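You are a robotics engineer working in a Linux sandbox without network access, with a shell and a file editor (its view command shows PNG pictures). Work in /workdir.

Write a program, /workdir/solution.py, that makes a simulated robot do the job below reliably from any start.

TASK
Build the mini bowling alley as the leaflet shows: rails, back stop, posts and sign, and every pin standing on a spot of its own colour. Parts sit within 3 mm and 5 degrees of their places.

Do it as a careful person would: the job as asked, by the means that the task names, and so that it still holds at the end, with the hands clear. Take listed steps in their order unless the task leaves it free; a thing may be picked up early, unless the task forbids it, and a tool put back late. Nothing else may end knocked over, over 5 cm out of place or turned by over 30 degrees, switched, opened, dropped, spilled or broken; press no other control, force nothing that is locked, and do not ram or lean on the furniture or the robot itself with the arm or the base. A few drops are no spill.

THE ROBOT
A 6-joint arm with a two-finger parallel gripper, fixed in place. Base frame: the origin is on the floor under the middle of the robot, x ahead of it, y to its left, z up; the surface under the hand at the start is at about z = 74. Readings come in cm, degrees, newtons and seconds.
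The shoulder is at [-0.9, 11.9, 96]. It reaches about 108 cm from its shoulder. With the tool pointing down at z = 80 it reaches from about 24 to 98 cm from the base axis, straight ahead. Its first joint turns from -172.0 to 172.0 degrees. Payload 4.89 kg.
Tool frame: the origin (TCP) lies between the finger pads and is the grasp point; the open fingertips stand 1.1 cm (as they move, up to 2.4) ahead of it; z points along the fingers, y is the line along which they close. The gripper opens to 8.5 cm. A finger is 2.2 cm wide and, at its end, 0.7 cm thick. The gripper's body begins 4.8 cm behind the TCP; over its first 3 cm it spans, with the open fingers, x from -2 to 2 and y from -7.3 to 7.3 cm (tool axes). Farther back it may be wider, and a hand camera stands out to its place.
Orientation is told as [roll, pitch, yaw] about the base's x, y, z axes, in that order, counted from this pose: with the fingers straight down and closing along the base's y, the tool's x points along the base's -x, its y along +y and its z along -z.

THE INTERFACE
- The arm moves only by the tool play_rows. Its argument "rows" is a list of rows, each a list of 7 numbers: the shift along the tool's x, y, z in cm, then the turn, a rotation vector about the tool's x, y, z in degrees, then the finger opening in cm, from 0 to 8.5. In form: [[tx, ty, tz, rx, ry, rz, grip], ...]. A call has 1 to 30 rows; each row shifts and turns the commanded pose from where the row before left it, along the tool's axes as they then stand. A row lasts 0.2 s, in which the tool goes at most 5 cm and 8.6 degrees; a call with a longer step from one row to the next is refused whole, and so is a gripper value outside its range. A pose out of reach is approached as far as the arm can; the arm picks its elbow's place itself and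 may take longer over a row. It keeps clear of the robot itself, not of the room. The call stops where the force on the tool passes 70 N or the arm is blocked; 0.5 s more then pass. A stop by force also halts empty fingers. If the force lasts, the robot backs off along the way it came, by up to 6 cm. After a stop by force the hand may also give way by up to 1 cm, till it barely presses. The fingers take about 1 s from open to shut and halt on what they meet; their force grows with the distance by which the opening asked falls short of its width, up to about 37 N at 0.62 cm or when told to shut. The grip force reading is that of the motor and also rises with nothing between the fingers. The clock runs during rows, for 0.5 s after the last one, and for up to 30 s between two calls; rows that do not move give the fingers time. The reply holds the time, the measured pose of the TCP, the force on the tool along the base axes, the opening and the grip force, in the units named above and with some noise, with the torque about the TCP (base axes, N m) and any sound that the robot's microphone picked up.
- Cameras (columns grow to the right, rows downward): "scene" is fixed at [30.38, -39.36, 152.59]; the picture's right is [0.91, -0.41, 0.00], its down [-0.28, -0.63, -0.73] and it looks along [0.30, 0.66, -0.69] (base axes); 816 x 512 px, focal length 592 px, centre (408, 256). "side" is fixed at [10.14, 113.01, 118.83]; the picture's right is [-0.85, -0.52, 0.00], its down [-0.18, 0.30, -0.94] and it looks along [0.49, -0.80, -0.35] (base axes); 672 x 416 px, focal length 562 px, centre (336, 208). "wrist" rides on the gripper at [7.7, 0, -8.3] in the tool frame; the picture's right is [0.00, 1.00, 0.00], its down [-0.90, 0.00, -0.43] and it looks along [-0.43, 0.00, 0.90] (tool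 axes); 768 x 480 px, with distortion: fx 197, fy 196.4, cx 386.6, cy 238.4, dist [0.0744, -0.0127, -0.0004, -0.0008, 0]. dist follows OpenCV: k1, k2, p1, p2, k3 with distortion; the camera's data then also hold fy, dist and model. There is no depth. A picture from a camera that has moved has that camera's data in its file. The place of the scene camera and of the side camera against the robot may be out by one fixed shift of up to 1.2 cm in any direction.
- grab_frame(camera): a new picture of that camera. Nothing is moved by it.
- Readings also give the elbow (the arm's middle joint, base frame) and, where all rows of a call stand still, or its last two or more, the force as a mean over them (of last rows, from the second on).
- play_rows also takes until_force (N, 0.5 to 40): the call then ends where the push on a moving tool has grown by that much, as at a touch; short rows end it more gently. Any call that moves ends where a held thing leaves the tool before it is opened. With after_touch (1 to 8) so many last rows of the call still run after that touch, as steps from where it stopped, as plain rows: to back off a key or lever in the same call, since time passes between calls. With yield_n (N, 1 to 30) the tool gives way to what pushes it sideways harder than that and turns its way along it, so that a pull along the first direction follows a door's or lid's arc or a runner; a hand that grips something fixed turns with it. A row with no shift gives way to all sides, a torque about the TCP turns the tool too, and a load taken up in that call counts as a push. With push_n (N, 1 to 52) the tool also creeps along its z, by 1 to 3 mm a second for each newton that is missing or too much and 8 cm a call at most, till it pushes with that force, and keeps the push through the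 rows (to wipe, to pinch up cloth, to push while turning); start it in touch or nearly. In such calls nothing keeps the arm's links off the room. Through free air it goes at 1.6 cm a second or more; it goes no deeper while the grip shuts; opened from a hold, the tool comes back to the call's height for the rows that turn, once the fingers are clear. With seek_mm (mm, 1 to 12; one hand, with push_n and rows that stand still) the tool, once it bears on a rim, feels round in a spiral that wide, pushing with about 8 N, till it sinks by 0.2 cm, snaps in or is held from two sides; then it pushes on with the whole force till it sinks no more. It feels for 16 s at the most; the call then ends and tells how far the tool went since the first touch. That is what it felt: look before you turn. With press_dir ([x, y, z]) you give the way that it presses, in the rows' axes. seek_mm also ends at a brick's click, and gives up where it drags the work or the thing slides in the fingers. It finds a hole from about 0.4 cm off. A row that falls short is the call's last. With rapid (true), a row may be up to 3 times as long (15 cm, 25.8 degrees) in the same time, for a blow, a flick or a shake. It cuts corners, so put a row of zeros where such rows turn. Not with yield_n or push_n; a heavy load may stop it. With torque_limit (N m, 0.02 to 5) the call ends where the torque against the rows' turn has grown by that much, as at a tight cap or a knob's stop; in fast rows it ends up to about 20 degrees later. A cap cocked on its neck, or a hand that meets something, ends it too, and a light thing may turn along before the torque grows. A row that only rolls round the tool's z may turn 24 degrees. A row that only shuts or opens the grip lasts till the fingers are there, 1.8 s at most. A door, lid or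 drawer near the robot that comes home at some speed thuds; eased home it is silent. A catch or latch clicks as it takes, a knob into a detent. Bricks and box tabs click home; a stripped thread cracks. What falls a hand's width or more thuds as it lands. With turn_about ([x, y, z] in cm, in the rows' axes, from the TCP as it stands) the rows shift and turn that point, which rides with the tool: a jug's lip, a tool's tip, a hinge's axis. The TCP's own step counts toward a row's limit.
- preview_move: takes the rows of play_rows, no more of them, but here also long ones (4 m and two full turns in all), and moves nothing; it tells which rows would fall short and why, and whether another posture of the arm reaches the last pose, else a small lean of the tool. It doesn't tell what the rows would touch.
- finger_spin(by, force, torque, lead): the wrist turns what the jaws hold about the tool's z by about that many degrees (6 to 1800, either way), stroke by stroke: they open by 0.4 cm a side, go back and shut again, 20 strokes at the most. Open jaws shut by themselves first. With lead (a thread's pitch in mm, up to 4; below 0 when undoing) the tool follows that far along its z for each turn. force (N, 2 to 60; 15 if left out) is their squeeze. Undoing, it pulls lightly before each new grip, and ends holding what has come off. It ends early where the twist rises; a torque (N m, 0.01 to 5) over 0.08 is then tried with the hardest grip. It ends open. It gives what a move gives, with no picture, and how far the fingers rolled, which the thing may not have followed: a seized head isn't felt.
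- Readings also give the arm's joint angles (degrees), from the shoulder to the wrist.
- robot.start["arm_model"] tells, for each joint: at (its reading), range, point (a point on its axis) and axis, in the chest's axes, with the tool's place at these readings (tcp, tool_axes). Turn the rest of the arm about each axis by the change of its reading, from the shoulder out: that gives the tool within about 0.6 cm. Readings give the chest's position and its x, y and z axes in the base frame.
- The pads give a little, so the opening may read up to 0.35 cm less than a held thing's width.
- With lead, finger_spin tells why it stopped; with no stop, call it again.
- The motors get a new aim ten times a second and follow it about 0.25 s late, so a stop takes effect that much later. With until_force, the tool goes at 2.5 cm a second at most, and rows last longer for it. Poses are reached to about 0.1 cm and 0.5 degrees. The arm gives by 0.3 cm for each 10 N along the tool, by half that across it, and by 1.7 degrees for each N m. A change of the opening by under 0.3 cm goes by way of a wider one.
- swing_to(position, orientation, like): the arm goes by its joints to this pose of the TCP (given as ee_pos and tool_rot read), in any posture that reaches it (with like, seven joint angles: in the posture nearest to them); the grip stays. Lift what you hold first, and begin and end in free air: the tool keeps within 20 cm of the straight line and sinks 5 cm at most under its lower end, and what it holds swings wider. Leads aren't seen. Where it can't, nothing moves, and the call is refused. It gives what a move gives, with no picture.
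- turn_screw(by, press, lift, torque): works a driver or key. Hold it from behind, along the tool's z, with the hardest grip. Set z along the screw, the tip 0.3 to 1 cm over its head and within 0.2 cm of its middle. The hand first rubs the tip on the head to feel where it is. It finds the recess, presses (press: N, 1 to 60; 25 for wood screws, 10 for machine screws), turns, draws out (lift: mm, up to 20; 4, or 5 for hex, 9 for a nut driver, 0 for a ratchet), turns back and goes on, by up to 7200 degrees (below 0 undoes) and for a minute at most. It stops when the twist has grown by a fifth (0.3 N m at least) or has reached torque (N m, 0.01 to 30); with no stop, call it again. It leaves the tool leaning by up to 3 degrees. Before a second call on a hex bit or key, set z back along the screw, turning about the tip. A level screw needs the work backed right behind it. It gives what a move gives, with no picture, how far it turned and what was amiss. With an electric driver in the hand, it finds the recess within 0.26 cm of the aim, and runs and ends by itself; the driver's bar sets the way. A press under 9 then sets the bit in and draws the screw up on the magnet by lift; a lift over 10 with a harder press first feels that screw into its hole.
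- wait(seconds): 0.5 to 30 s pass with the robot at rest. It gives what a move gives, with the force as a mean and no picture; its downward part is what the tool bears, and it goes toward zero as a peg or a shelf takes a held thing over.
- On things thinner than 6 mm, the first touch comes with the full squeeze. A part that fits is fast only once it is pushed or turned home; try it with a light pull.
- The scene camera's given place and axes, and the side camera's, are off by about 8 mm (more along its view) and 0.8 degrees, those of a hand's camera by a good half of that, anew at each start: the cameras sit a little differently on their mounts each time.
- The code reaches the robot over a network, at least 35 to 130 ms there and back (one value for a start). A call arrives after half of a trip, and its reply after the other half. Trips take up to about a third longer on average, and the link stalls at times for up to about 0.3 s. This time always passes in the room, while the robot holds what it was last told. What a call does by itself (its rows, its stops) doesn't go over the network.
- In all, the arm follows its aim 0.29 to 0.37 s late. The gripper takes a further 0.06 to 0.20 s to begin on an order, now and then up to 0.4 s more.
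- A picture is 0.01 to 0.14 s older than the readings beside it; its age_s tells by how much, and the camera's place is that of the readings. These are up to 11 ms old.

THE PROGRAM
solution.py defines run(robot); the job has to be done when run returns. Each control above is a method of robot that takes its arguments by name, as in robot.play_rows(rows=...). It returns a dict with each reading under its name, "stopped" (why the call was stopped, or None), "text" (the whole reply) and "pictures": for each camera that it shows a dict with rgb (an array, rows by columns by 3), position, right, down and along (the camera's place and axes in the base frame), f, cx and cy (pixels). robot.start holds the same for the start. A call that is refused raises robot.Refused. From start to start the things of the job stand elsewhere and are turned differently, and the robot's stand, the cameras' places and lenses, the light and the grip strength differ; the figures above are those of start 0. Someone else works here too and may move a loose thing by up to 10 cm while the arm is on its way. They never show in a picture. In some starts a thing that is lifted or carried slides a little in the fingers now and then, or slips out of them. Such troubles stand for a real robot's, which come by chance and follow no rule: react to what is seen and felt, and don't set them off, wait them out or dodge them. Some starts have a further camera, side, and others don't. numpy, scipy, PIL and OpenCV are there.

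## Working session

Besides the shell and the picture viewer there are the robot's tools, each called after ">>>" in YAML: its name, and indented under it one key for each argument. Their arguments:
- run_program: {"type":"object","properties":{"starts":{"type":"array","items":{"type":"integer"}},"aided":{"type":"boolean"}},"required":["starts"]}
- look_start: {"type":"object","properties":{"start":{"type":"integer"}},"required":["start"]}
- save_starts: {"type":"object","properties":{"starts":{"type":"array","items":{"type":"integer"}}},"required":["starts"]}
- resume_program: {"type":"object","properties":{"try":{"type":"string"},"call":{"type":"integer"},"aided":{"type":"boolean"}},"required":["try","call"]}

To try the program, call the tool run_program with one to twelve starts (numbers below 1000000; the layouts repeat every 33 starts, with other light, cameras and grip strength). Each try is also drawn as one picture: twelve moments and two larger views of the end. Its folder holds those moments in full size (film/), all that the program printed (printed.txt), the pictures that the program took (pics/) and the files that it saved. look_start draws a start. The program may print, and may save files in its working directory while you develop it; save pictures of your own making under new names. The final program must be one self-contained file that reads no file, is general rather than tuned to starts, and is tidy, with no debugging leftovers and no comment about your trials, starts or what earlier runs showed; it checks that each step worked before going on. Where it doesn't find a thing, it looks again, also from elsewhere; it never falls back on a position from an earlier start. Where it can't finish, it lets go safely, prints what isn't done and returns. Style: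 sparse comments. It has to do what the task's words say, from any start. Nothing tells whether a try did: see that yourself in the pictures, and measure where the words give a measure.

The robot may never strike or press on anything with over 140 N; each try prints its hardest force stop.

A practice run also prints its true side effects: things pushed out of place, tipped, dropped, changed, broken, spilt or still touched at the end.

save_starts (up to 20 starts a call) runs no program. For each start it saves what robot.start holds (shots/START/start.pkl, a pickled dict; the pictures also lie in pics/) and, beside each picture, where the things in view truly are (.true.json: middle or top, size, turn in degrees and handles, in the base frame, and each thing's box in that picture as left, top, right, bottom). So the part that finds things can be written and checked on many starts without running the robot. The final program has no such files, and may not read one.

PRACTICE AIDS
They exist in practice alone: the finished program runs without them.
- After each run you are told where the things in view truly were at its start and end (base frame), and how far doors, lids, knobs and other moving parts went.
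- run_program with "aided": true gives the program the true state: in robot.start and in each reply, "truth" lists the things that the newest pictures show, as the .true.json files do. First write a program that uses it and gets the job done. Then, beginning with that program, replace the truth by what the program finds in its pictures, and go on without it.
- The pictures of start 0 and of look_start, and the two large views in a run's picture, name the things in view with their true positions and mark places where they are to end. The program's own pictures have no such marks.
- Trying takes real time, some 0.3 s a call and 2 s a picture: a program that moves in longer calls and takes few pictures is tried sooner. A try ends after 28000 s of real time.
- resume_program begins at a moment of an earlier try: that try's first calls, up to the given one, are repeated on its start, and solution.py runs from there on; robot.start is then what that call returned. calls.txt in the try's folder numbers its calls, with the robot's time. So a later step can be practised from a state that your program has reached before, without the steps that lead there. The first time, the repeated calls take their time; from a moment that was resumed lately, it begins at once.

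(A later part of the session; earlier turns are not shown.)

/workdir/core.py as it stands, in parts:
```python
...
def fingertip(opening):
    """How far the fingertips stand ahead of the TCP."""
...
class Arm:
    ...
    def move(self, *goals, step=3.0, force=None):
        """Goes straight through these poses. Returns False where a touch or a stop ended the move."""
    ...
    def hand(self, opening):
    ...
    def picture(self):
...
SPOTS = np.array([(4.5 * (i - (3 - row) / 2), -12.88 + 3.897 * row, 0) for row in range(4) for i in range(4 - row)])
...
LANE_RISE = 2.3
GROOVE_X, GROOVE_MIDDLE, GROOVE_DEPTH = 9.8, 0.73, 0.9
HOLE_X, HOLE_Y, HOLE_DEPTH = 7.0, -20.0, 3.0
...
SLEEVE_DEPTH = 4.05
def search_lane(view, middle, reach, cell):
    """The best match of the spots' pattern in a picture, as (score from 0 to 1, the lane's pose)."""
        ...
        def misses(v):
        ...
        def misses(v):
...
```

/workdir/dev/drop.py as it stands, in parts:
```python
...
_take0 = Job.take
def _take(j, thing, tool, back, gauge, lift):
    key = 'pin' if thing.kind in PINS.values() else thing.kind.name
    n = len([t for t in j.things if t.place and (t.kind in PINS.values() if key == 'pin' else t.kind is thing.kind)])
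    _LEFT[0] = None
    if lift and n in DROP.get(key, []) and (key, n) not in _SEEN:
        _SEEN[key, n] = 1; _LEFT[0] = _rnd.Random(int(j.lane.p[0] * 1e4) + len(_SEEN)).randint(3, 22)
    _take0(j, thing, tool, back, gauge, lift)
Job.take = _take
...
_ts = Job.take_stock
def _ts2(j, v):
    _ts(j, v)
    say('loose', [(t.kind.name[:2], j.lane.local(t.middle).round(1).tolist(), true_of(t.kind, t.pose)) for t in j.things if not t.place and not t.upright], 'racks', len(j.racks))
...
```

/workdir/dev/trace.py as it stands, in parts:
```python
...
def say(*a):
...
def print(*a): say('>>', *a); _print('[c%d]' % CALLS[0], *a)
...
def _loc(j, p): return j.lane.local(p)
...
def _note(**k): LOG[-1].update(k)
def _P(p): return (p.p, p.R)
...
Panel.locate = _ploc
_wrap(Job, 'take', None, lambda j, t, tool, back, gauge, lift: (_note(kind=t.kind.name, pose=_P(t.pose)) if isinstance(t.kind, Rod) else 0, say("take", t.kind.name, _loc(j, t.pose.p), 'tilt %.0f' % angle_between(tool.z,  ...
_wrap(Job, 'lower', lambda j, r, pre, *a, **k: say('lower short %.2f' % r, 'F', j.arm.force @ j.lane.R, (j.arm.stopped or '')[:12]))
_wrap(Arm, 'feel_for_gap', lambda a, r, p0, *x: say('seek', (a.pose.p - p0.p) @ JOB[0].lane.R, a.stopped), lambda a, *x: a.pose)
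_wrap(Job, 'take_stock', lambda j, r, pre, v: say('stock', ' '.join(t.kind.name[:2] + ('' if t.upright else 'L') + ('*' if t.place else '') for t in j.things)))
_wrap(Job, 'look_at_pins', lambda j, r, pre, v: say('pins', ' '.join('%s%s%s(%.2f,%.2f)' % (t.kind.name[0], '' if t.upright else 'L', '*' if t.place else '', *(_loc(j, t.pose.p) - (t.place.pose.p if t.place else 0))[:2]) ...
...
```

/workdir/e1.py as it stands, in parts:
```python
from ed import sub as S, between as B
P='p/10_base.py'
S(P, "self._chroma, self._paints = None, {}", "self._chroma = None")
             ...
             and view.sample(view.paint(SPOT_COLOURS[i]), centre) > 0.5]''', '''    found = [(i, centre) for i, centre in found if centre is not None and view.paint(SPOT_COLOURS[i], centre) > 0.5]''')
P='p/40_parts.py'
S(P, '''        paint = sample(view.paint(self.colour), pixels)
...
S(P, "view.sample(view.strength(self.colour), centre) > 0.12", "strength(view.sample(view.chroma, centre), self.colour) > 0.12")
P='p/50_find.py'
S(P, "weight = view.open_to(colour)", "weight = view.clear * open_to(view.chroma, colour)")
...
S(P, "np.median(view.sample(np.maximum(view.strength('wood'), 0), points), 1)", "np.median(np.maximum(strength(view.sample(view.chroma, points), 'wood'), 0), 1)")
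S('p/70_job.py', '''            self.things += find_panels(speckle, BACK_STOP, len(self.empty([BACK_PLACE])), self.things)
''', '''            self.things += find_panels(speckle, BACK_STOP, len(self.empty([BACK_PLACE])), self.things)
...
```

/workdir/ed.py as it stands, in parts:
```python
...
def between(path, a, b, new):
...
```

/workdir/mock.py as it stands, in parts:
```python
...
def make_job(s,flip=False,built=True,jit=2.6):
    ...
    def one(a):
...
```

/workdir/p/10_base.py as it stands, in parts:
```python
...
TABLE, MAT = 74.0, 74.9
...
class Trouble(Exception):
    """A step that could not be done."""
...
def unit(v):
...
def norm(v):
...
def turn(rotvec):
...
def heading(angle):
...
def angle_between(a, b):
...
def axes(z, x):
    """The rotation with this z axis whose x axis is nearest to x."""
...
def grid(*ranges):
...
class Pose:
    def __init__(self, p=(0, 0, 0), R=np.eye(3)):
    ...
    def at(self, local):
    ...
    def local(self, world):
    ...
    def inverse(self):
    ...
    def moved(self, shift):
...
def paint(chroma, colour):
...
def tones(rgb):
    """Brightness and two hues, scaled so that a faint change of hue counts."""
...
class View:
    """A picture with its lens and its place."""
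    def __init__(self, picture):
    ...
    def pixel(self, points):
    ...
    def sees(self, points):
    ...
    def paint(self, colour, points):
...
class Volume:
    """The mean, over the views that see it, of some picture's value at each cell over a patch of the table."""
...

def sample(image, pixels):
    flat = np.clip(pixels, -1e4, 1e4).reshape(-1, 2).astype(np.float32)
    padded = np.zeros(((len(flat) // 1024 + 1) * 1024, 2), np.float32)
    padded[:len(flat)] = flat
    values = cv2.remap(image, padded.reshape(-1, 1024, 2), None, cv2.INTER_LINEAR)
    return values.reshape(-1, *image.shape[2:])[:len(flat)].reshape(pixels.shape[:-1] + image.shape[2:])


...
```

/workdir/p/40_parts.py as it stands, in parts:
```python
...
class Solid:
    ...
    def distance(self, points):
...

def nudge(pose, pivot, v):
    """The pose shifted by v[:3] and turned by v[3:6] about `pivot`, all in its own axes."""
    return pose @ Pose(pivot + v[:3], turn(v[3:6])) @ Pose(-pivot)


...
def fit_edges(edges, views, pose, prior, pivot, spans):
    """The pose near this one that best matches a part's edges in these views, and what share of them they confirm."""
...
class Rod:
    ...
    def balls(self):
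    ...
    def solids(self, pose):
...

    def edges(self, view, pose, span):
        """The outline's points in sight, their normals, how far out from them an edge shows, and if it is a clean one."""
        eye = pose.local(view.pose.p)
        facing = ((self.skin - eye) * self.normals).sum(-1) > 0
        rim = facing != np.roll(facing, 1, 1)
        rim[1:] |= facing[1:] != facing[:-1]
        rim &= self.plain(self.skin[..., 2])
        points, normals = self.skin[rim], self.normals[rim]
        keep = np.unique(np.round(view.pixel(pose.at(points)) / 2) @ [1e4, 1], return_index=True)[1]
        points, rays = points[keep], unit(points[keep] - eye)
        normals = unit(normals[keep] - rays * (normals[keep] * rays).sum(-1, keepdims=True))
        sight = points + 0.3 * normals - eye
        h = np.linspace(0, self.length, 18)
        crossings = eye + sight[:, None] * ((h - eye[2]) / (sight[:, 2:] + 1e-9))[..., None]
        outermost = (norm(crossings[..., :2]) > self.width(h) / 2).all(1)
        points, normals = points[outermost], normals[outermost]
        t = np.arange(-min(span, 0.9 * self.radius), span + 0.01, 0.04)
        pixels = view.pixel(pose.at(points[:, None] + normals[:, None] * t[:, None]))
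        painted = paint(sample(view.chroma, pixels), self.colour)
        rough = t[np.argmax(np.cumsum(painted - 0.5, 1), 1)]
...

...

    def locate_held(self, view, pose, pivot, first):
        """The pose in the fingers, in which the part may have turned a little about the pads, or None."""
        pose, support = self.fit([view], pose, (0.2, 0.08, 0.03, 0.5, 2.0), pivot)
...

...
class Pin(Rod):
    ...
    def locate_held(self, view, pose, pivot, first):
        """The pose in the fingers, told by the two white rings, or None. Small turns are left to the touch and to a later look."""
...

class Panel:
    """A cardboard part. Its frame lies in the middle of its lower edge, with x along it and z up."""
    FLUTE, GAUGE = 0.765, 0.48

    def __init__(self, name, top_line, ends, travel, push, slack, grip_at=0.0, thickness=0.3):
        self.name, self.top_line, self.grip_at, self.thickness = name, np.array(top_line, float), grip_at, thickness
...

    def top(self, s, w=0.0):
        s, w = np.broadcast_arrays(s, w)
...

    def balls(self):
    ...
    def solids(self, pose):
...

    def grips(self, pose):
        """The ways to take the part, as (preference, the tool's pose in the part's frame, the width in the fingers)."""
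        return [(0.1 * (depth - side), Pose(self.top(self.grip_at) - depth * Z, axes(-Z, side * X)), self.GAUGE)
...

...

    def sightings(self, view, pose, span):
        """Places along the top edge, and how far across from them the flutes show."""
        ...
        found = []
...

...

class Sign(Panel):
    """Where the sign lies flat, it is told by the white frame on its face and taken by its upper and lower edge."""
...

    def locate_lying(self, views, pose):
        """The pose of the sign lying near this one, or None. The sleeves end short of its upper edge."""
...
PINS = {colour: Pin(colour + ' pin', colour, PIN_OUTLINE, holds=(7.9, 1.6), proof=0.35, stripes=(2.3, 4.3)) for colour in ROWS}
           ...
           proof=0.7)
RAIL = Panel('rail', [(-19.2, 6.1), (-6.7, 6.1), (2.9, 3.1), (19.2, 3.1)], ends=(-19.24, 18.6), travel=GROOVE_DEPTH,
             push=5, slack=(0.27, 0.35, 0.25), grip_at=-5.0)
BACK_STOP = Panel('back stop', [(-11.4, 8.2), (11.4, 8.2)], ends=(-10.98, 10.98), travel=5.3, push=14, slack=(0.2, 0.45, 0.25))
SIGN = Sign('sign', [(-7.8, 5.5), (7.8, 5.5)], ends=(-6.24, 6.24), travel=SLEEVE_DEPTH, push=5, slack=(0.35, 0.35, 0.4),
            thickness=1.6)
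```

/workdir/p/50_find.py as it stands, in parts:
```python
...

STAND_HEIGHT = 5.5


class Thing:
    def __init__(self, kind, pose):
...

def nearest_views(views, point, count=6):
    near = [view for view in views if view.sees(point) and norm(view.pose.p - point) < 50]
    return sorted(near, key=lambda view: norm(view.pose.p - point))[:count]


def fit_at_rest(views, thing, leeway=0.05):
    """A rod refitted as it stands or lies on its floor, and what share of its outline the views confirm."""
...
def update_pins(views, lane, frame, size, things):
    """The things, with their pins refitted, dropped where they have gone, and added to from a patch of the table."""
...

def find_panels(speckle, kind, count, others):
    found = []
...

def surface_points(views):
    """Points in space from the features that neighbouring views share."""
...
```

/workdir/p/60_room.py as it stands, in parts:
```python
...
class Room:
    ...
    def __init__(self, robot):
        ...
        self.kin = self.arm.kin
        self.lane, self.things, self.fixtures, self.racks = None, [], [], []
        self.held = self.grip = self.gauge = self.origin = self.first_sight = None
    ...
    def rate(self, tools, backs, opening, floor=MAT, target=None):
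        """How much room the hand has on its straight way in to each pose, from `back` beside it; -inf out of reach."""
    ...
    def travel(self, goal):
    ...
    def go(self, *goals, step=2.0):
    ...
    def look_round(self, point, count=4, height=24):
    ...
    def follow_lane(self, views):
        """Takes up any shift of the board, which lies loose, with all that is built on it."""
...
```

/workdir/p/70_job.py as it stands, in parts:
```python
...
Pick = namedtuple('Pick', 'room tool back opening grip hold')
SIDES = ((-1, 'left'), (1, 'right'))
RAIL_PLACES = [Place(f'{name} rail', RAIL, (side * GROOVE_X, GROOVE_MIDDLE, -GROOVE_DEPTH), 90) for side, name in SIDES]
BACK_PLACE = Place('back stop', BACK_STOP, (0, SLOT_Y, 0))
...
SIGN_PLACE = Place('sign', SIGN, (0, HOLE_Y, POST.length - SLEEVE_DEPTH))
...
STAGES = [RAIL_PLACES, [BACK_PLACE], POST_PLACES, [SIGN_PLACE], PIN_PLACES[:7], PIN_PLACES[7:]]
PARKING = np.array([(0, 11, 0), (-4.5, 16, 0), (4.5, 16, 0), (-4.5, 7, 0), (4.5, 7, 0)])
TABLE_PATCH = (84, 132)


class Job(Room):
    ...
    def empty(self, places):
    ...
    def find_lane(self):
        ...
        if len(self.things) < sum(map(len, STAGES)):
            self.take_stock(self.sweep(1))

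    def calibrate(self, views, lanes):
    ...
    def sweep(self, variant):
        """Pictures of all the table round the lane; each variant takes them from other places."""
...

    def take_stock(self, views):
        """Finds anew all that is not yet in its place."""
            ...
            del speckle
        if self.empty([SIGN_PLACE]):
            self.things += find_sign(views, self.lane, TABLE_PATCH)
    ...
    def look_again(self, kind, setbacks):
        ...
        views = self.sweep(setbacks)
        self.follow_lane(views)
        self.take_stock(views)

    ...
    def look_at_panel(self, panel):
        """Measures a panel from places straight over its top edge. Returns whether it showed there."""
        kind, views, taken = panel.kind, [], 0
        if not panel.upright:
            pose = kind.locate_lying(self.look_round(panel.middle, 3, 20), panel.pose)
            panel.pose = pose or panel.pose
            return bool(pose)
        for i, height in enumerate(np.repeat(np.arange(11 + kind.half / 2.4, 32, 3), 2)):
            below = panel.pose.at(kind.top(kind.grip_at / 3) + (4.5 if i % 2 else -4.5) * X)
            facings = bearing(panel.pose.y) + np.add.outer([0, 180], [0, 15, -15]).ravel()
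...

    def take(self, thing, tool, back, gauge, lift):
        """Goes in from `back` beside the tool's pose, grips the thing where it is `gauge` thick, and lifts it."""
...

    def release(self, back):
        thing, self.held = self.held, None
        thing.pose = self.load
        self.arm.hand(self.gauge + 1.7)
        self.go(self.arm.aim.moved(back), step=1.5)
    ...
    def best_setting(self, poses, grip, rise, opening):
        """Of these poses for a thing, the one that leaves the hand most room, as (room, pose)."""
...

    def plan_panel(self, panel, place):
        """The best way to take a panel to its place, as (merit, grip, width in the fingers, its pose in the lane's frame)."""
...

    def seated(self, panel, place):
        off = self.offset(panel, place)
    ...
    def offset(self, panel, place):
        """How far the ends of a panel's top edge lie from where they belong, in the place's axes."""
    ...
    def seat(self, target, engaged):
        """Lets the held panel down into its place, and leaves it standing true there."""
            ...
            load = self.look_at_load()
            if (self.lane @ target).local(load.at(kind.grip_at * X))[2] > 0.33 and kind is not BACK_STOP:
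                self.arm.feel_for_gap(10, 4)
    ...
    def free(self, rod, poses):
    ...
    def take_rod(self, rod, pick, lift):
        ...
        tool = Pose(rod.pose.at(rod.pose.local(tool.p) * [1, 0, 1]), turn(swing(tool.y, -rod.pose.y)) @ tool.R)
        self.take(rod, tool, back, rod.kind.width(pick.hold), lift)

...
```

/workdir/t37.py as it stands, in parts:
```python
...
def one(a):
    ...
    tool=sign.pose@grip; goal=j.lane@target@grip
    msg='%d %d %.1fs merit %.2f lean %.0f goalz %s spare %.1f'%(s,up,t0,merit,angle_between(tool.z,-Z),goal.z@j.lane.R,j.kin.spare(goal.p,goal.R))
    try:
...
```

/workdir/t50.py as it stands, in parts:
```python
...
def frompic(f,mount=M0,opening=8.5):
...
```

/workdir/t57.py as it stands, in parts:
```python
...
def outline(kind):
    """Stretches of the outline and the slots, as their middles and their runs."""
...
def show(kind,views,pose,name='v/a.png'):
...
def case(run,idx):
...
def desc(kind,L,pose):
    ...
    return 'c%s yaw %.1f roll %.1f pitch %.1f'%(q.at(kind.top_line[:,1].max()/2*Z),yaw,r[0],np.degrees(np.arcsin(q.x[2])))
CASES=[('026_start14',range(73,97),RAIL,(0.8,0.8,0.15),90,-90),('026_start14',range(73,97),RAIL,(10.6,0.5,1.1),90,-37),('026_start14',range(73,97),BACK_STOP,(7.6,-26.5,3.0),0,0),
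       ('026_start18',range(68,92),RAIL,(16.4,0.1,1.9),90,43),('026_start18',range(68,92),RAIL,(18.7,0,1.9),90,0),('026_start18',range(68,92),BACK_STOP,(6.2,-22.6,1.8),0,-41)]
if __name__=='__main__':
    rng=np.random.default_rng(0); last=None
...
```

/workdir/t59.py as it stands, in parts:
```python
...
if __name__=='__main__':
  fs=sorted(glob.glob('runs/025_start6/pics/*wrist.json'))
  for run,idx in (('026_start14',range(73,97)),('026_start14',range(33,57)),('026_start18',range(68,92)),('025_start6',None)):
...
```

View /workdir/v/a.png

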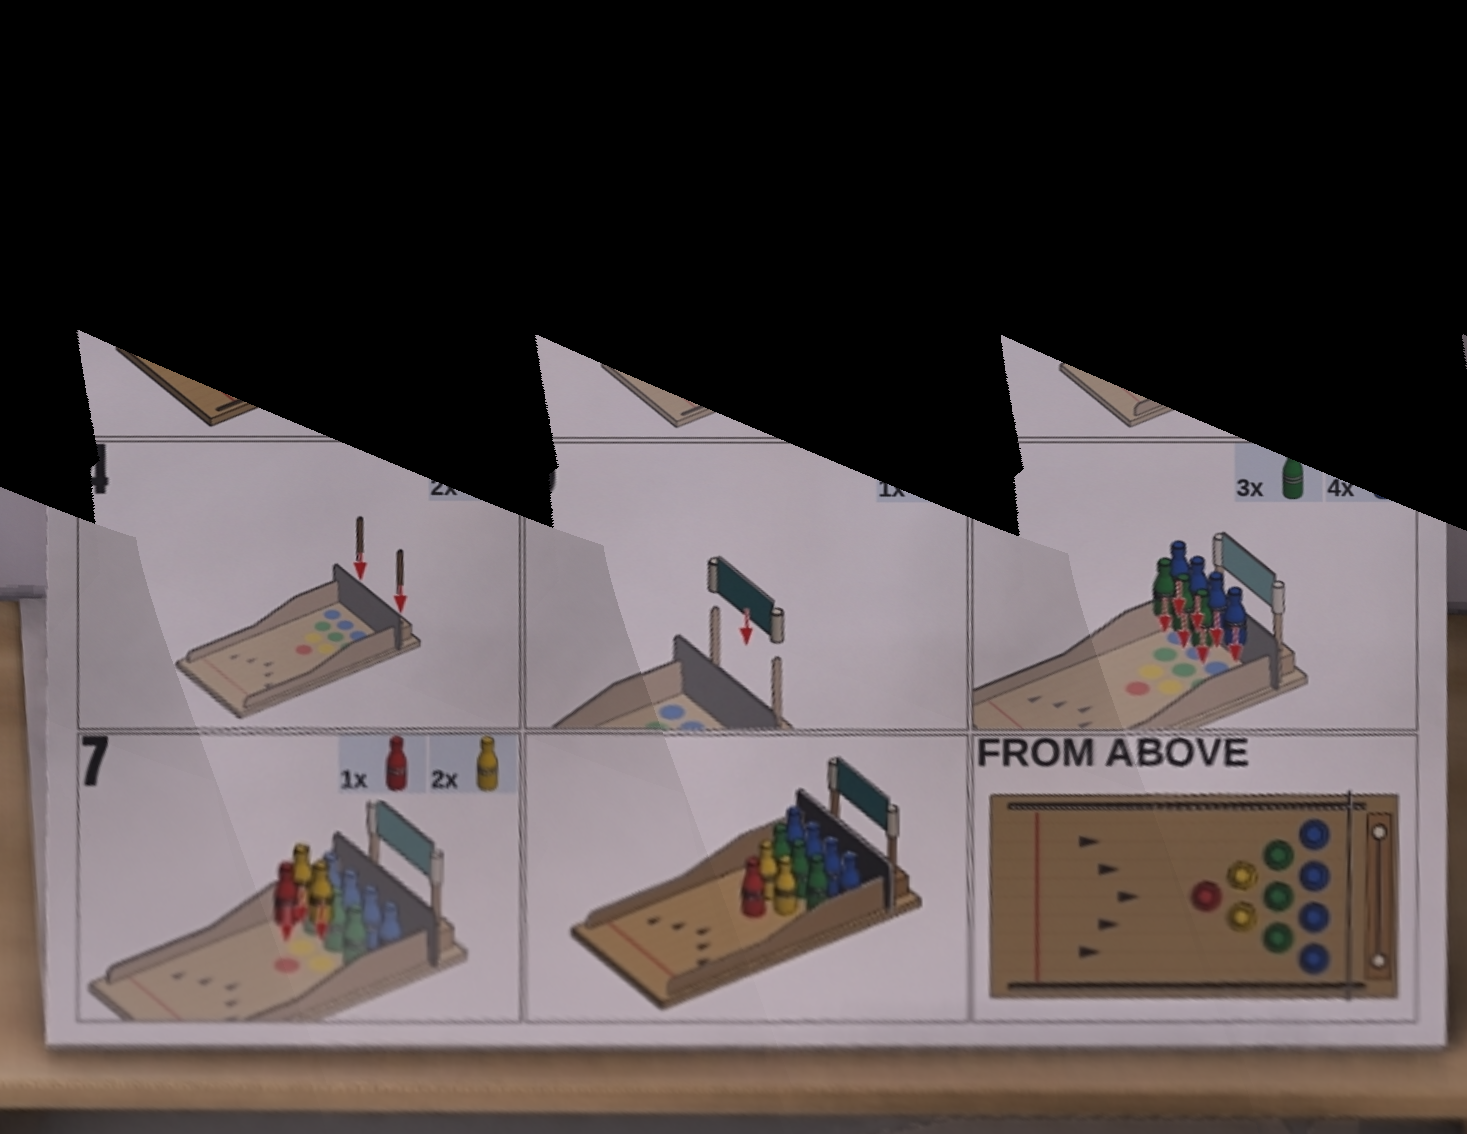

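```bash
cd /workdir && python - <<'E'
from ed import sub as S, between as B
f='p/40_parts.py'
S(f,'''class Panel:
    """A cardboard part.''','''Grip = namedtuple('Grip', 'liking entry tool gauge opening')


class Panel:
    """A cardboard part.''')
B(f,'''    def __init__(self, name, top_line, ends''','''    def top(self, s''','''    def __init__(self, name, top_line, ends, travel, push, slack, holds, slots=(), thickness=0.3):
        self.name, self.top_line, self.holds, self.thickness = name, np.array(top_line, float), holds, thickness
        self.half, self.height = self.top_line[-1, 0], self.top_line[0, 1]
        self.ends, self.travel, self.push, self.slack = np.array(ends), travel, push, slack
        corners, stretches = np.r_[self.top_line, [(self.half, 0), (-self.half, 0)], self.top_line[:1]], []
        for a, b in [*zip(corners, corners[1:]), *np.array(slots)]:
            run = unit(b - a) * min(norm(b - a) - 0.6, 2.3)
            count = int(norm(b - a) / (3.5 if a[1] == b[1] else 1.4)) + 1
            stretches += [(middle, run) for middle in np.linspace(a + 0.7 * run, b - 0.7 * run, count)]
        self.outline, self.runs = np.insert(stretches, 1, 0, axis=-1).swapaxes(0, 1)

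''')
B(f,'''    def grips(self, pose):
        """The ways to take the part, as''','''    def sightings(''','''    def flat(self, pose):
        return pose.z[2] < 0.33

    def grips(self, pose):
        """The ways to take the part, in its frame. If it leans, the hand meets it at `entry` and rolls it up on its lower edge."""
        if self.flat(pose):
            return self.flat_grips(pose)
        if not askew(pose):
            tools = [(0.1 * (depth - side), Pose(self.top(self.holds[0]) - depth * Z, axes(-Z, side * X)))
                     for side, depth in itertools.product((-1, 1), (0.1, 1.0))]
            return [Grip(liking, tool, tool, self.GAUGE, self.GAUGE + 1.5) for liking, tool in tools]
        grips = []
        for side, s, slant, bite in itertools.product((-1, 1), self.holds, (0, 15, 30, 42, 52), (1.8, 1.0)):
            top, tangent = self.top(s), np.tan(np.radians(slant))
            tool = Pose(top - min(top[2] - 3.9, 0.1) * Z, axes(-Z, side * X))
            R = turn(-np.sign(pose.y[2]) * slant * X) @ tool.R
            entry = Pose(top - bite / 2 * np.hypot(1, tangent) * Z + (bite / 2 - fingertip(0)) * R[:, 2], R)
            liking = 0.3 * (bite - 1.8) - (slant / 90) ** 2 - 0.02 * abs(s - self.holds[0]) - 0.1 * side
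            grips.append(Grip(liking, entry, tool, self.GAUGE, self.GAUGE + 0.9 + bite * tangent))
        return grips

    def flat_grips(self, pose):
        grips = []
        for side, s in itertools.product((-1, 1), self.holds):
            width, R = self.top(s)[2], axes(-np.sign(pose.y[2]) * Y, side * X)
            opening = min(width + 1.2, 8.5)
            tool = Pose(np.array([s, 0, width / 2]) + (self.thickness / 2 - fingertip(opening)) * R[:, 2], R)
            grips += [Grip(-abs(s) / 50, tool, tool, width - 0.1, opening)] * (width in self.top_line[:, 1])
        return grips

    def search(self, speckle, least, roll=0, angles=None, top=2.5):
        """Yields (score, pose) where the flutes of the top edge show."""
        model = Pose(R=turn(roll * X))
        on = model.at(self.top(np.linspace(0.5 - self.half, self.half - 0.5, 16)))
        beside = np.r_[on[::3] + 1.6 * Y, on[1::3] - 1.6 * Y]
        beyond = model.at(self.top(np.outer([-1, 1], self.half + np.array([0.9, 1.8])).ravel()))
        weights = np.r_[np.full(16, 1 / 16), np.full(len(beside), -0.7 / len(beside)), np.full(4, -1 / 16)]
        angles = np.arange(0, 180 if self.height == self.top_line[-1, 1] else 360, 36 / self.half) if angles is None else angles
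        for score, pose in speckle.search(np.r_[on, beside, beyond], weights, angles, TABLE + np.arange(0, top, 0.4), least):
            yield score, pose @ model

    def search_flat(self, lines, roll, angles, floors):
        """Yields (score, pose) where the two long edges show."""
        model = Pose(R=turn(roll * X))
        top = self.top(np.linspace(0.5 - self.half, self.half - 0.5, 16))
        beyond = self.top(np.outer([-1, 1], self.half + np.array([0.9, 1.8])).ravel())
        points = np.r_[top, top * X, top[::2] * [1, 1, 0.3], top[1::2] * [1, 1, 0.7], beyond, beyond * X]
        weights = np.repeat([1 / 32, -1 / 16, -1 / 40], [32, 16, 8])
        for score, pose in lines.search(model.at(points), weights, angles, floors, 0.05):
            yield score, pose @ model

    def edges(self, view, pose, span):
        """The outline's stretches in sight, their normals, how far out from them an edge shows, and if it is a clean one."""
        eye = pose.local(view.pose.p)
        normals = unit(np.cross(self.runs, self.outline - eye)) * np.sign(eye[1])
        t = np.arange(-span - 0.3, span + 0.31, 0.06)
        stretches = self.outline[:, None] + self.runs[:, None] * np.linspace(-0.46, 0.46, 12)[:, None]
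        pixels = view.pixel(pose.at(stretches[:, None] + (normals[:, None] * t[:, None])[:, :, None]))
        slope = uniform_filter1d(norm(np.gradient(tones(sample(view.rgb, pixels)).mean(2), axis=1)), 5, axis=1)
        best = np.argmax(np.minimum(slope, 0.05) * np.exp(-(t / (span + 0.2)) ** 2) + 0.01 * slope, 1)
        weight = slope ** 2 * (np.abs(t - t[best, None]) < 0.26) + 1e-14
        clean = slope[np.arange(len(best)), best] > 0.004 + 1.5 * np.percentile(slope, 20, axis=1)
        seen = (sample(view.clear, pixels).min((1, 2)) > 0.99) & (np.abs(unit(self.outline - eye)[:, 1]) > 0.2)
        return self.outline[seen], normals[seen], (weight @ t / weight.sum(1))[seen], clean[seen]

    def fit_face(self, views, pose):
        """The pose near this one that best matches the outline, and how well that and the face's colour confirm it."""
        def sight(view):
            rays = pose.local(view.pose.p) - self.outline
            return view.sees(pose.at(self.outline)) @ (np.minimum(np.abs(unit(rays)[:, 1]), 0.5) / norm(rays))

        def fit(guess):
            return fit_edges(self.edges, views, guess, (1, 1, 1, 15, 3, 3), self.top(0.0) / 2, (0.8, 0.5, 0.35, 0.35))

        views = sorted(views, key=sight)[-6:]
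        pose, support = fit(pose)
        if support > 0.45:
            pose, support = max((fit(pose @ Pose(shift * X)) for shift in (0, -1.4, 1.4)), key=lambda found: found[1])
        face = pose.at(self.top(np.linspace(2.5 - self.half, self.half - 2.5, 14))[:, None] * grid([1], [1], [0.25, 0.5, 0.75])[0])
        fitting = np.concatenate([self.coloured(view, face)[view.sees(face)] for view in views])
        return pose, support * fitting.sum() / max(len(fitting), 60)

    def coloured(self, view, points):
        return view.paint('wood', points) > 0.5

''')
S(f,'''class Sign(Panel):''','''class BackStop(Panel):
    def coloured(self, view, points):
        return ~super().coloured(view, points) & (view.sample(view.rgb, points).max(-1) < np.median(view.rgb[::8, ::8]))


class Sign(Panel):''')
B(f,'''    def grips(self, pose):
        if pose.z[2] > 0.9:''','''    def edges(self, view, pose, span):
        """The frame's''','''    def flat_grips(self, pose):
        grips = []
        for side, lean, along in itertools.product((-1, 1), (0, -15, 15, -30, 30, -42, 42), (0, -2.5, 2.5)):
            R = turn(lean * Z) @ axes(-np.sign(pose.y[2]) * Y, side * X)
            back = fingertip(self.height) + (1.1 * abs(R[0, 2]) - 0.55) / abs(R[1, 2])
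            tool = Pose(self.MIDDLE + along * X - back * R[:, 2], R)
            grips.append(Grip(-abs(lean) / 100 - abs(along) / 20, tool, tool, self.height - 0.1, self.height + 1.4))
        return grips

''')
B(f,'''    def locate_lying(self, views, pose):''','''    def locate_held(self, view, pose, pivot, first):
        if abs''','''    def fit_face(self, views, pose):
        """The sleeves, which end short of the upper edge, tell which way up the sign lies."""
        views = [view for view in nearest_views(views, pose.at(self.MIDDLE), 10) if abs(unit(pose.local(view.pose.p))[1]) > 0.4][:6]
        if len(views) < 2:
            return pose, 0.0
        pose, support = fit_edges(self.edges, views, pose, (1, 1, 1, 10, 10, 10), self.MIDDLE, (0.9, 0.6, 0.4, 0.25))
        probes = pose.at(grid([-7, 7], [0], [0.4, 1.8, 3.7, 5.1]))
        colours = np.array([view.sample(view.rgb, probes) for view in views])
        lower, _, upper = norm(np.diff(colours, axis=-2)).mean((0, 1, 2))
        return pose if upper > lower else nudge(pose, self.MIDDLE, np.r_[0, 0, 0, 180 * Y]), support

''')
B(f,'''RAIL = Panel(''',None,'''RAIL = Panel('rail', [(-19.2, 6.1), (-6.7, 6.1), (2.9, 3.1), (19.2, 3.1)], ends=(-19.24, 18.6), travel=GROOVE_DEPTH,
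             push=5, slack=(0.27, 0.35, 0.25), holds=(-5.0, -7.8, 4.5), slots=[[(-17.6, 3.6), (-17.6, 5.7)]])
BACK_STOP = BackStop('back stop', [(-11.4, 8.2), (11.4, 8.2)], ends=(-10.98, 10.98), travel=5.3, push=14, slack=(0.2, 0.45, 0.25),
                     holds=(0.0, -3.5, 3.5), slots=[[(x, 0.4), (x, 2.5)] for x in (-GROOVE_X, GROOVE_X)])
SIGN = Sign('sign', [(-7.8, 5.5), (7.8, 5.5)], ends=(-6.24, 6.24), travel=SLEEVE_DEPTH, push=5, slack=(0.35, 0.35, 0.4),
            holds=(0.0, -3.0, 3.0), thickness=1.6)
''')
S(f,'''def nudge(pose, pivot, v):''','''def askew(pose):
    return angle_between(pose.z, Z) > 6


def nudge(pose, pivot, v):''')
f='p/50_find.py'
B(f,'def nearest_views(','def fit_at_rest','')
S('p/10_base.py','''def sample(image, pixels):''','''def nearest_views(views, point, count=6):
    near = [view for view in views if view.sees(point) and norm(view.pose.p - point) < 50]
    return sorted(near, key=lambda view: norm(view.pose.p - point))[:count]


def sample(image, pixels):''')
B(f,'def find_panels(','def surface_points','''def distinct(guesses, count, others):
    """The first `count` of these panels that are not just another reading of an earlier one or of these other things."""
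    found = []
    for thing in guesses:
        gaps = [solid.distance(thing.balls[:, :3]) for other in found + others for solid in other.kind.solids(other.pose)]
        if len(found) < count and (not gaps or np.mean(np.min(gaps, 0) < 1.5) < 0.4):
            found.append(thing)
    return found


def find_standing(speckle, kind, count, others):
    return distinct([Thing(kind, pose) for _, pose in itertools.islice(kind.search(speckle, 0.45), 8)], count, others)


def find_fallen(views, speckle, lane, kind, count, others):
    """Up to `count` panels of a kind in any pose, told by their outline. The likelier headings are tried first."""
    fits = []
    for yaw in 90 * (kind is RAIL) + np.array([0, 25, -25, 50, -50, 77, -77]):
        angles = yaw + np.add.outer([0, 180] if kind is RAIL else [0], np.arange(-13, 13.1, 24 / kind.half)).ravel()
        lines = Volume(views, lambda view: view.lines(lane.R @ heading(yaw)), lane, LANE_PATCH)
        searches = [kind.search(speckle, 0.2, roll, angles, top=3.7) for roll in range(-60, 61, 15)]
        searches += [kind.search_flat(lines, roll, angles, floors) for roll in (-90, -76, 76, 90)
                     for floors in ([TABLE + 0.2, MAT + 0.2], [76.0, 76.4, 76.8], np.arange(78.4, 82.1, 0.4))]
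        fits += [kind.fit_face(views, pose) for search in searches for _, pose in itertools.islice(search, 3)]
        good = [Thing(kind, pose) for pose, support in sorted(fits, key=lambda fit: -fit[1]) if support > FACE_PROOF]
        found = distinct(good, count, others)
        found += find_standing(speckle, kind, count - len(found), others + found)
        if len(found) == count:
            break
    return found


def find_sign(views, frame, size):
    volume = Volume(views, lambda view: paint(view.chroma, 'teal'), frame, size)
    face = grid(np.linspace(-5.5, 5.5, 6), [0], [0.5, 1.2, 4.0, 4.7]).reshape(-1, 3)
    weights, around = np.r_[np.full(24, 1 / 24), np.full(24, -0.3 / 24)], SIGN.MIDDLE + (face - SIGN.MIDDLE) * [1.3, 1, 2.4]
    fits = []
    for roll in (90, 60, 35):
        model = Pose(0.8 * Z, turn(roll * X))
        guesses = volume.search(model.at(np.r_[face, around]), weights, np.arange(0, 360, 4), np.arange(TABLE, 81, 0.8), 0.3)
        fits += [SIGN.fit_face(views, pose @ model) for _, pose in itertools.islice(guesses, 1)]
    pose, support = max(fits, key=lambda fit: fit[1], default=(None, 0))
    if support > FACE_PROOF and angle_between(pose.z, Z) > 15:
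        return [Thing(SIGN, pose)]
    for _, pose in volume.search(np.r_[face, face[::2] + 2 * Y, face[1::2] - 2 * Y], weights, np.arange(0, 180, 4),
                                 [TABLE, MAT, frame.p[2]], 0.1):
        return [Thing(SIGN, pose)]
    return []


''')
S(f,'STAND_HEIGHT = 5.5\n','STAND_HEIGHT = 5.5\nTABLE_PATCH, LANE_PATCH = (84, 132), (64, 96)\nFACE_PROOF = 0.62\n')
f='p/70_job.py'
S(f,'TABLE_PATCH = (84, 132)\n','''# Edges to lean a panel on, as (a point of the edge, the direction away from it, its height over the floor there).
PROPS = {RAIL: [((-11, y, 0), -X, LANE_RISE) for y in (0, -7, 7)],
         BACK_STOP: [((-GROOVE_X - 0.15, 15, 2.2), -X, LANE_RISE + 2.2), ((0, -21.3, HOLE_DEPTH), -Y, 4.4)]}
''')
S(f,"SIDES = ((-1, 'left'), (1, 'right'))","SIDES = ((-1, 'left'), (1, 'right'))")
S(f,"-GROOVE_DEPTH), 90) for side, name in SIDES]","-GROOVE_DEPTH), 90) for side, name in SIDES[::-1]]")
B(f,'''    def take_stock(self, views):''','''        if self.empty([SIGN_PLACE]):''','''    def take_stock(self, views, upset=False):
        """Finds anew all that is not yet in its place."""
        self.things = update_pins(views, self.lane, self.lane, TABLE_PATCH,
                                  [thing for thing in self.things if thing.place or thing.kind in PINS.values()])
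        speckle = self.empty(RAIL_PLACES + [BACK_PLACE]) and Volume(views, View.speckle, self.lane, TABLE_PATCH)
        for places in filter(None, map(self.empty, STAGES[:2])):
            wanted = places[0].kind, len(places), self.things
            self.things += find_fallen(views, speckle, self.lane, *wanted) if upset else find_standing(speckle, *wanted)
        del speckle
''')
S(f,'self.take_stock(self.sweep(1))','self.take_stock(self.sweep(1), upset=True)')
S(f,'''        self.follow_lane(views)
        self.take_stock(views)''','''        self.follow_lane(views)
        self.take_stock(views, upset=True)''')
B(f,'''        if not panel.upright:
            pose = kind.locate_lying''','''        for i, height in''','''        if askew(panel.pose):
            views = self.look_round(panel.middle, 4, 21)
            self.follow_lane(views)
            panel.pose, support = kind.fit_face(views, panel.pose) if views else (panel.pose, 0)
            if askew(panel.pose) or support < FACE_PROOF:
                return support > FACE_PROOF
            views = []
''')
S(f,'kind.top(kind.grip_at / 3)','kind.top(kind.holds[0] / 3)')
S(f,'load.at(kind.grip_at * X)','load.at(self.grip.p * X)')
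B(f,'''    def take(self, thing''','''        meant = ''','''    def take(self, thing, way, back, gauge, lift, grazing=False):
        """Goes in from `back` beside these poses of the tool, grips the thing where it is `gauge` thick, and lifts it."""
        tool, opening, self.gauge = way[-1], self.arm.grip, gauge
        self.travel(way[0].moved(back))
        reached = self.arm.move(*way, step=0.5, force=6)
        if grazing and norm(self.arm.pose.p - tool.p) < 0.5:
            self.arm.move(tool @ Pose(0.3 * Z), step=0.2, force=4) if reached else None
            reached = self.arm.move(self.arm.aim @ Pose(0.12 * Z))
        if reached:
            met = thing.pose.inverse() @ self.arm.pose
            self.arm.hand(0)
        if not reached or not self.gripping:
            self.misses.append(way[0])
            self.arm.hand(opening)
            self.go(self.arm.aim.moved(back))
            raise Trouble('it was not between the fingers' if reached else 'the hand met something on its way in')
''')
S(f,"self.take(rod, tool, back,","self.take(rod, [tool], back,")
S(f,'''    def release(self, back):''','''    def release(self, back, margin=1.7):''')
S(f,"self.arm.hand(self.gauge + 1.7)","self.arm.hand(min(self.gauge + margin, 8.5))")
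B(f,'''    def plan_panel(self''','''    def seated(self''','''    def targets(self, panel, place):
        """Where a panel may go next, in the lane's frame: to its place, or, if it lies flat, to lean on an edge."""
        if panel.kind is SIGN or not panel.kind.flat(panel.pose):
            return [place.pose @ Pose(R=turn(yaw * Z)) for yaw in ((0,) if panel.kind is RAIL else (0, 180))]
        poses = []
        for edge, away, height in PROPS[panel.kind]:
            up, normal = unit(0.84 * Z - away), unit(Z + 0.84 * away)
            R = axes(up, np.cross(normal, up) * np.sign(panel.pose.y[2]))
            poses.append(Pose(edge + 0.3 * normal - (height - 0.8) / up[2] * up, R))
        loose = [thing for thing in self.things if not thing.place and thing is not panel]
        return [pose for pose in poses if not any(map(Thing(panel.kind, self.lane @ pose).touches, loose))]

    def plan_panel(self, panel, place):
        """The best way to move a panel toward its place, as (merit, grip, its next pose in the lane's frame)."""
        options, flat = [(-np.inf, None, None)], panel.kind.flat(panel.pose)
        for grip, target in itertools.product(panel.kind.grips(panel.pose), self.targets(panel, place)):
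            entry, goal = panel.pose @ grip.entry, self.lane @ target @ grip.tool
            room = min(self.rate([entry], -6 * entry.z, grip.opening, TABLE, panel)[0] + 0.4 * flat,
                       *self.rate([goal, goal], [6 * Z, -5 * goal.z], min(grip.gauge + 1.5, 8.5), TABLE, panel) + 0.4 * flat)
            missed = sum(norm(miss.p - entry.p) < 1.2 for miss in self.misses)
            merit = min(room, 0.8) - self.kin.between(entry, goal, 1)[2] / 2000 + grip.liking - 0.2 * missed
            options.append((merit if room > -0.5 else -np.inf, grip, target))
        return max(options, key=lambda option: option[0])

    def set_panel(self, places):
        """One move toward filling these places: checks a panel that was just set, sets it true, or fetches one."""
        kind = places[0].kind
        pairs = [(panel, place) for place in places for panel in self.loose(kind)]
        near = [pair for pair in pairs if norm(self.offset(*pair).mean(0)) < 2.5 and not askew(pair[0].pose)]
        if not pairs:
            raise Trouble('not found')
        panel, place = near[0] if near else max(pairs[:len(self.loose(kind))],
                                                key=lambda pair: self.plan_panel(*pair)[0] + 2 * askew(pair[0].pose))
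        if not self.look_at_panel(panel):
            raise Trouble('it does not show where it was')
        fallen, flat, off = askew(panel.pose), kind.flat(panel.pose), self.offset(panel, place)
        if not fallen and self.seated(panel, place):
            panel.place = place
            return
        engaged = not fallen and np.abs(off[:, :2]).max() < 1.0 and off[:, 2].max() < kind.travel - 0.35
        _, grip, target = self.plan_panel(panel, place)
        if not grip:
            raise Trouble('no room for the hand')
        if engaged:
            goal = self.lane @ target
            panel.pose = goal @ Pose(goal.local(panel.pose.p) * [1, 0, 1])
        way = [panel.pose @ grip.entry]
        if fallen and not flat:
            panel.pose = panel.pose @ Pose(R=grip.entry.R @ grip.tool.R.T)
            way.append(panel.pose @ grip.tool)
        self.arm.grip = grip.opening
        self.take(panel, way, -4 * way[0].z, grip.gauge, lift=0 if engaged else 6, grazing=flat and kind is not SIGN)
        if flat and kind is not SIGN:
            return self.lean(target)
        if fallen and not flat:
            self.square_up()
        if not engaged:
            self.travel((self.lane @ target @ self.grip).moved((kind.travel + 3) * Z))
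        self.seat(target, engaged)
        self.release(-5 * self.arm.aim.z)

    def lean(self, target):
        """Leaves a panel, held by its two long edges, leaning so that its top edge can be gripped."""
        panel, goal = self.held, self.lane @ target @ self.grip
        self.travel(goal.moved(4 * Z))
        self.lower(goal.moved(0.5 * Z), 4)
        self.release(-5 * goal.z, margin=0.8)
        panel.pose = panel.pose.moved(-0.5 * Z)

    def square_up(self):
        """Presses the held panel's lower edge on the lane, which sets it level in the fingers and tells how deep it sits."""
        poses = [self.lane @ Pose((x, 1.5, 0.4), turn(yaw * Z)) for x in (0, -4.5, 4.5) for yaw in (90, -90)]
        pose = self.best_setting(self.free(self.held, poses) or poses, self.grip, 4, self.gauge + 1.7)[1]
        goal = (pose @ self.grip).moved(-0.4 * Z)
        self.travel(goal.moved(4 * Z))
        self.grip = self.grip.moved((self.lower(goal.moved(-1.5 * Z), 9, gentle=3.5) - 1.5) * Z)
        self.go(self.arm.aim.moved(3 * Z))
        self.first_sight = self.arm.picture(), self.load

''')
S('p/60_room.py',"self.lane, self.things, self.fixtures, self.racks = None, [], [], []","self.lane, self.things, self.fixtures, self.racks, self.misses = None, [], [], [], []")
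S('dev/trace.py','''lambda j, t, tool, back, gauge, lift: (_note(kind=t.kind.name, pose=_P(t.pose)) if isinstance(t.kind, Rod) else 0, say("take", t.kind.name, _loc(j, t.pose.p), 'tilt %.0f' % angle_between(tool.z, -t.pose.z),''','''lambda j, t, way, back, gauge, lift, **k: (_note(kind=t.kind.name, pose=_P(t.pose)) if isinstance(t.kind, Rod) else 0, say("take", t.kind.name, _loc(j, t.pose.p), 'tilt %.0f/%.0f' % (angle_between(way[-1].z, -t.pose.z), angle_between(way[-1].z, -Z)), 's %.1f' % t.pose.local(way[-1].p)[0],''')
S('dev/trace.py','lambda j, r, pre, v: say(\'stock\'','lambda j, r, pre, v, **k: say(\'stock\'')
S('dev/drop.py','def _take(j, thing, tool, back, gauge, lift):','def _take(j, thing, tool, back, gauge, lift, **k):')
S('dev/drop.py','_take0(j, thing, tool, back, gauge, lift)','_take0(j, thing, tool, back, gauge, lift, **k)')
S('dev/drop.py','''def _ts2(j, v):
    _ts(j, v)''','''def _ts2(j, v, **k):
    _ts(j, v, **k)''')
E
python build.py log trace; grep -n "grip_at\|locate_lying\|find_panels" p/*.py
cat > t61.py <<'E'
from t57 import *
import mock
def job_from(run,s,idx):
    j=mock.make_job(s,built=False)
    if idx: V,L=case(run,idx)
    else:
        fs=sorted(glob.glob(f'runs/{run}/pics/*wrist.json')); L=j.lane; C=[frompic(f) for f in fs[1:7]]
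        m,L=calibrate(C,[search_lane(v,L.at(SPOTS.mean(0)),16,0.25)[1] for v in C],M0); V=[frompic(f,m,2.0) for f in fs[34:58]]
    j.lane=L; j.follow_lane(V); return j,V
def report(j):
    for t in j.things:
        if isinstance(t.kind,Panel):
            place={RAIL:RAIL_PLACES[0],BACK_STOP:BACK_PLACE,SIGN:SIGN_PLACE}[t.kind]; t0=time.time()
            m,g,target=j.plan_panel(t,place)
            print('  ',t.kind.name,desc(t.kind,j.lane,t.pose),'merit %.2f'%m,g and 's %.1f slant %.0f tool %s open %.1f -> %s'%(g.tool.p[0],angle_between(g.entry.z,g.tool.z),(t.pose@g.entry).z@j.lane.R,g.opening,target.p),'%.1fs'%(time.time()-t0))
if __name__=='__main__':
  for run,s,idx in (('026_start14',14,range(73,97)),('026_start18',18,range(68,92)),('025_start6',6,None)):
    j,V=job_from(run,s,idx); t=time.time(); j.take_stock(V,upset=True); print(run,'%.0fs'%(time.time()-t),' '.join(t.kind.name[:2] for t in j.things)); report(j)
E
python t61.py
```

```text
2134 lines DEV
026_start14 46s re ye ye gr gr gr bl bl bl bl ra ra ba si po po
   rail c[0.79 0.71 0.28] yaw 89.7 roll -92.3 pitch -0.2 merit 0.27 s 4.5 slant 0 tool [ 0.04 -0.   -1.  ] open 4.3 -> [-12.98  -7.    -1.27] 0.1s
   rail c[10.58  0.45  1.21] yaw 89.8 roll -39.3 pitch -0.6 merit 0.88 s -5.0 slant 0 tool [ 0.63 -0.01 -0.77] open 1.4 -> [ 9.8   0.73 -0.9 ] 0.6s
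   back stop c[  7.64 -26.55   2.84] yaw 0.4 roll 1.0 pitch -0.5 merit 1.00 s 0.0 slant 0 tool [-0.01  0.02 -1.  ] open 2.0 -> [  0.   -16.75   0.  ] 0.1s
   sign c[ -1.2  -50.     0.47] yaw 152.0 roll 0.0 pitch 0.0 merit 0.99 s 0.0 slant 0 tool [ 0.  0. -1.] open 2.0 -> [  0.   -20.     9.45] 0.1s
026_start18 55s re ye ye gr gr gr bl bl bl bl ra ra ba si po po
   rail c[16.32  0.06  1.95] yaw 89.9 roll 43.8 pitch -0.0 merit 0.41 s -7.8 slant 42 tool [-0.03 -0.   -1.  ] open 3.0 -> [ 9.8   0.73 -0.9 ] 0.6s
   rail c[18.54 -0.05  1.99] yaw 87.2 roll 4.3 pitch -2.5 merit -0.38 s -5.0 slant 0 tool [-0.08 -0.04 -1.  ] open 2.0 -> [ 9.8   0.73 -0.9 ] 0.0s
   back stop c[  6.16 -22.67   1.79] yaw -0.0 roll -41.2 pitch 0.3 merit 0.44 s 0.0 slant 42 tool [ 0.    0.01 -1.  ] open 2.3 -> [  0.   -16.75   0.  ] 1.0s
   sign c[ -5.6  -42.4    1.33] yaw 4.0 roll 0.0 pitch 0.0 merit 1.00 s 0.0 slant 0 tool [ 0.  0. -1.] open 2.0 -> [  0.   -20.     9.45] 0.1s
025_start6 53s re ye ye gr gr gr bl bl bl bl ra ra ba si po po
   rail c[18.54  0.07  1.99] yaw 89.7 roll 0.5 pitch -0.1 merit -0.33 s -5.0 slant 0 tool [-0.01 -0.   -1.  ] open 2.0 -> [ 9.8   0.73 -0.9 ] 0.0s
   rail c[10.88  0.    1.33] yaw 91.2 roll -59.8 pitch -1.9 merit 0.79 s -7.8 slant 15 tool [ 0.71 -0.01 -0.71] open 1.9 -> [ 9.8   0.73 -0.9 ] 0.6s
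   back stop c[  7.64 -26.6    2.99] yaw -0.0 roll 0.2 pitch 0.2 merit 1.00 s 0.0 slant 0 tool [ 0.  0. -1.] open 2.0 -> [  0.   -16.75   0.  ] 0.1s
   sign c[  3.2  -34.4    0.49] yaw 8.0 roll 0.0 pitch 0.0 merit -inf None 0.1s
```

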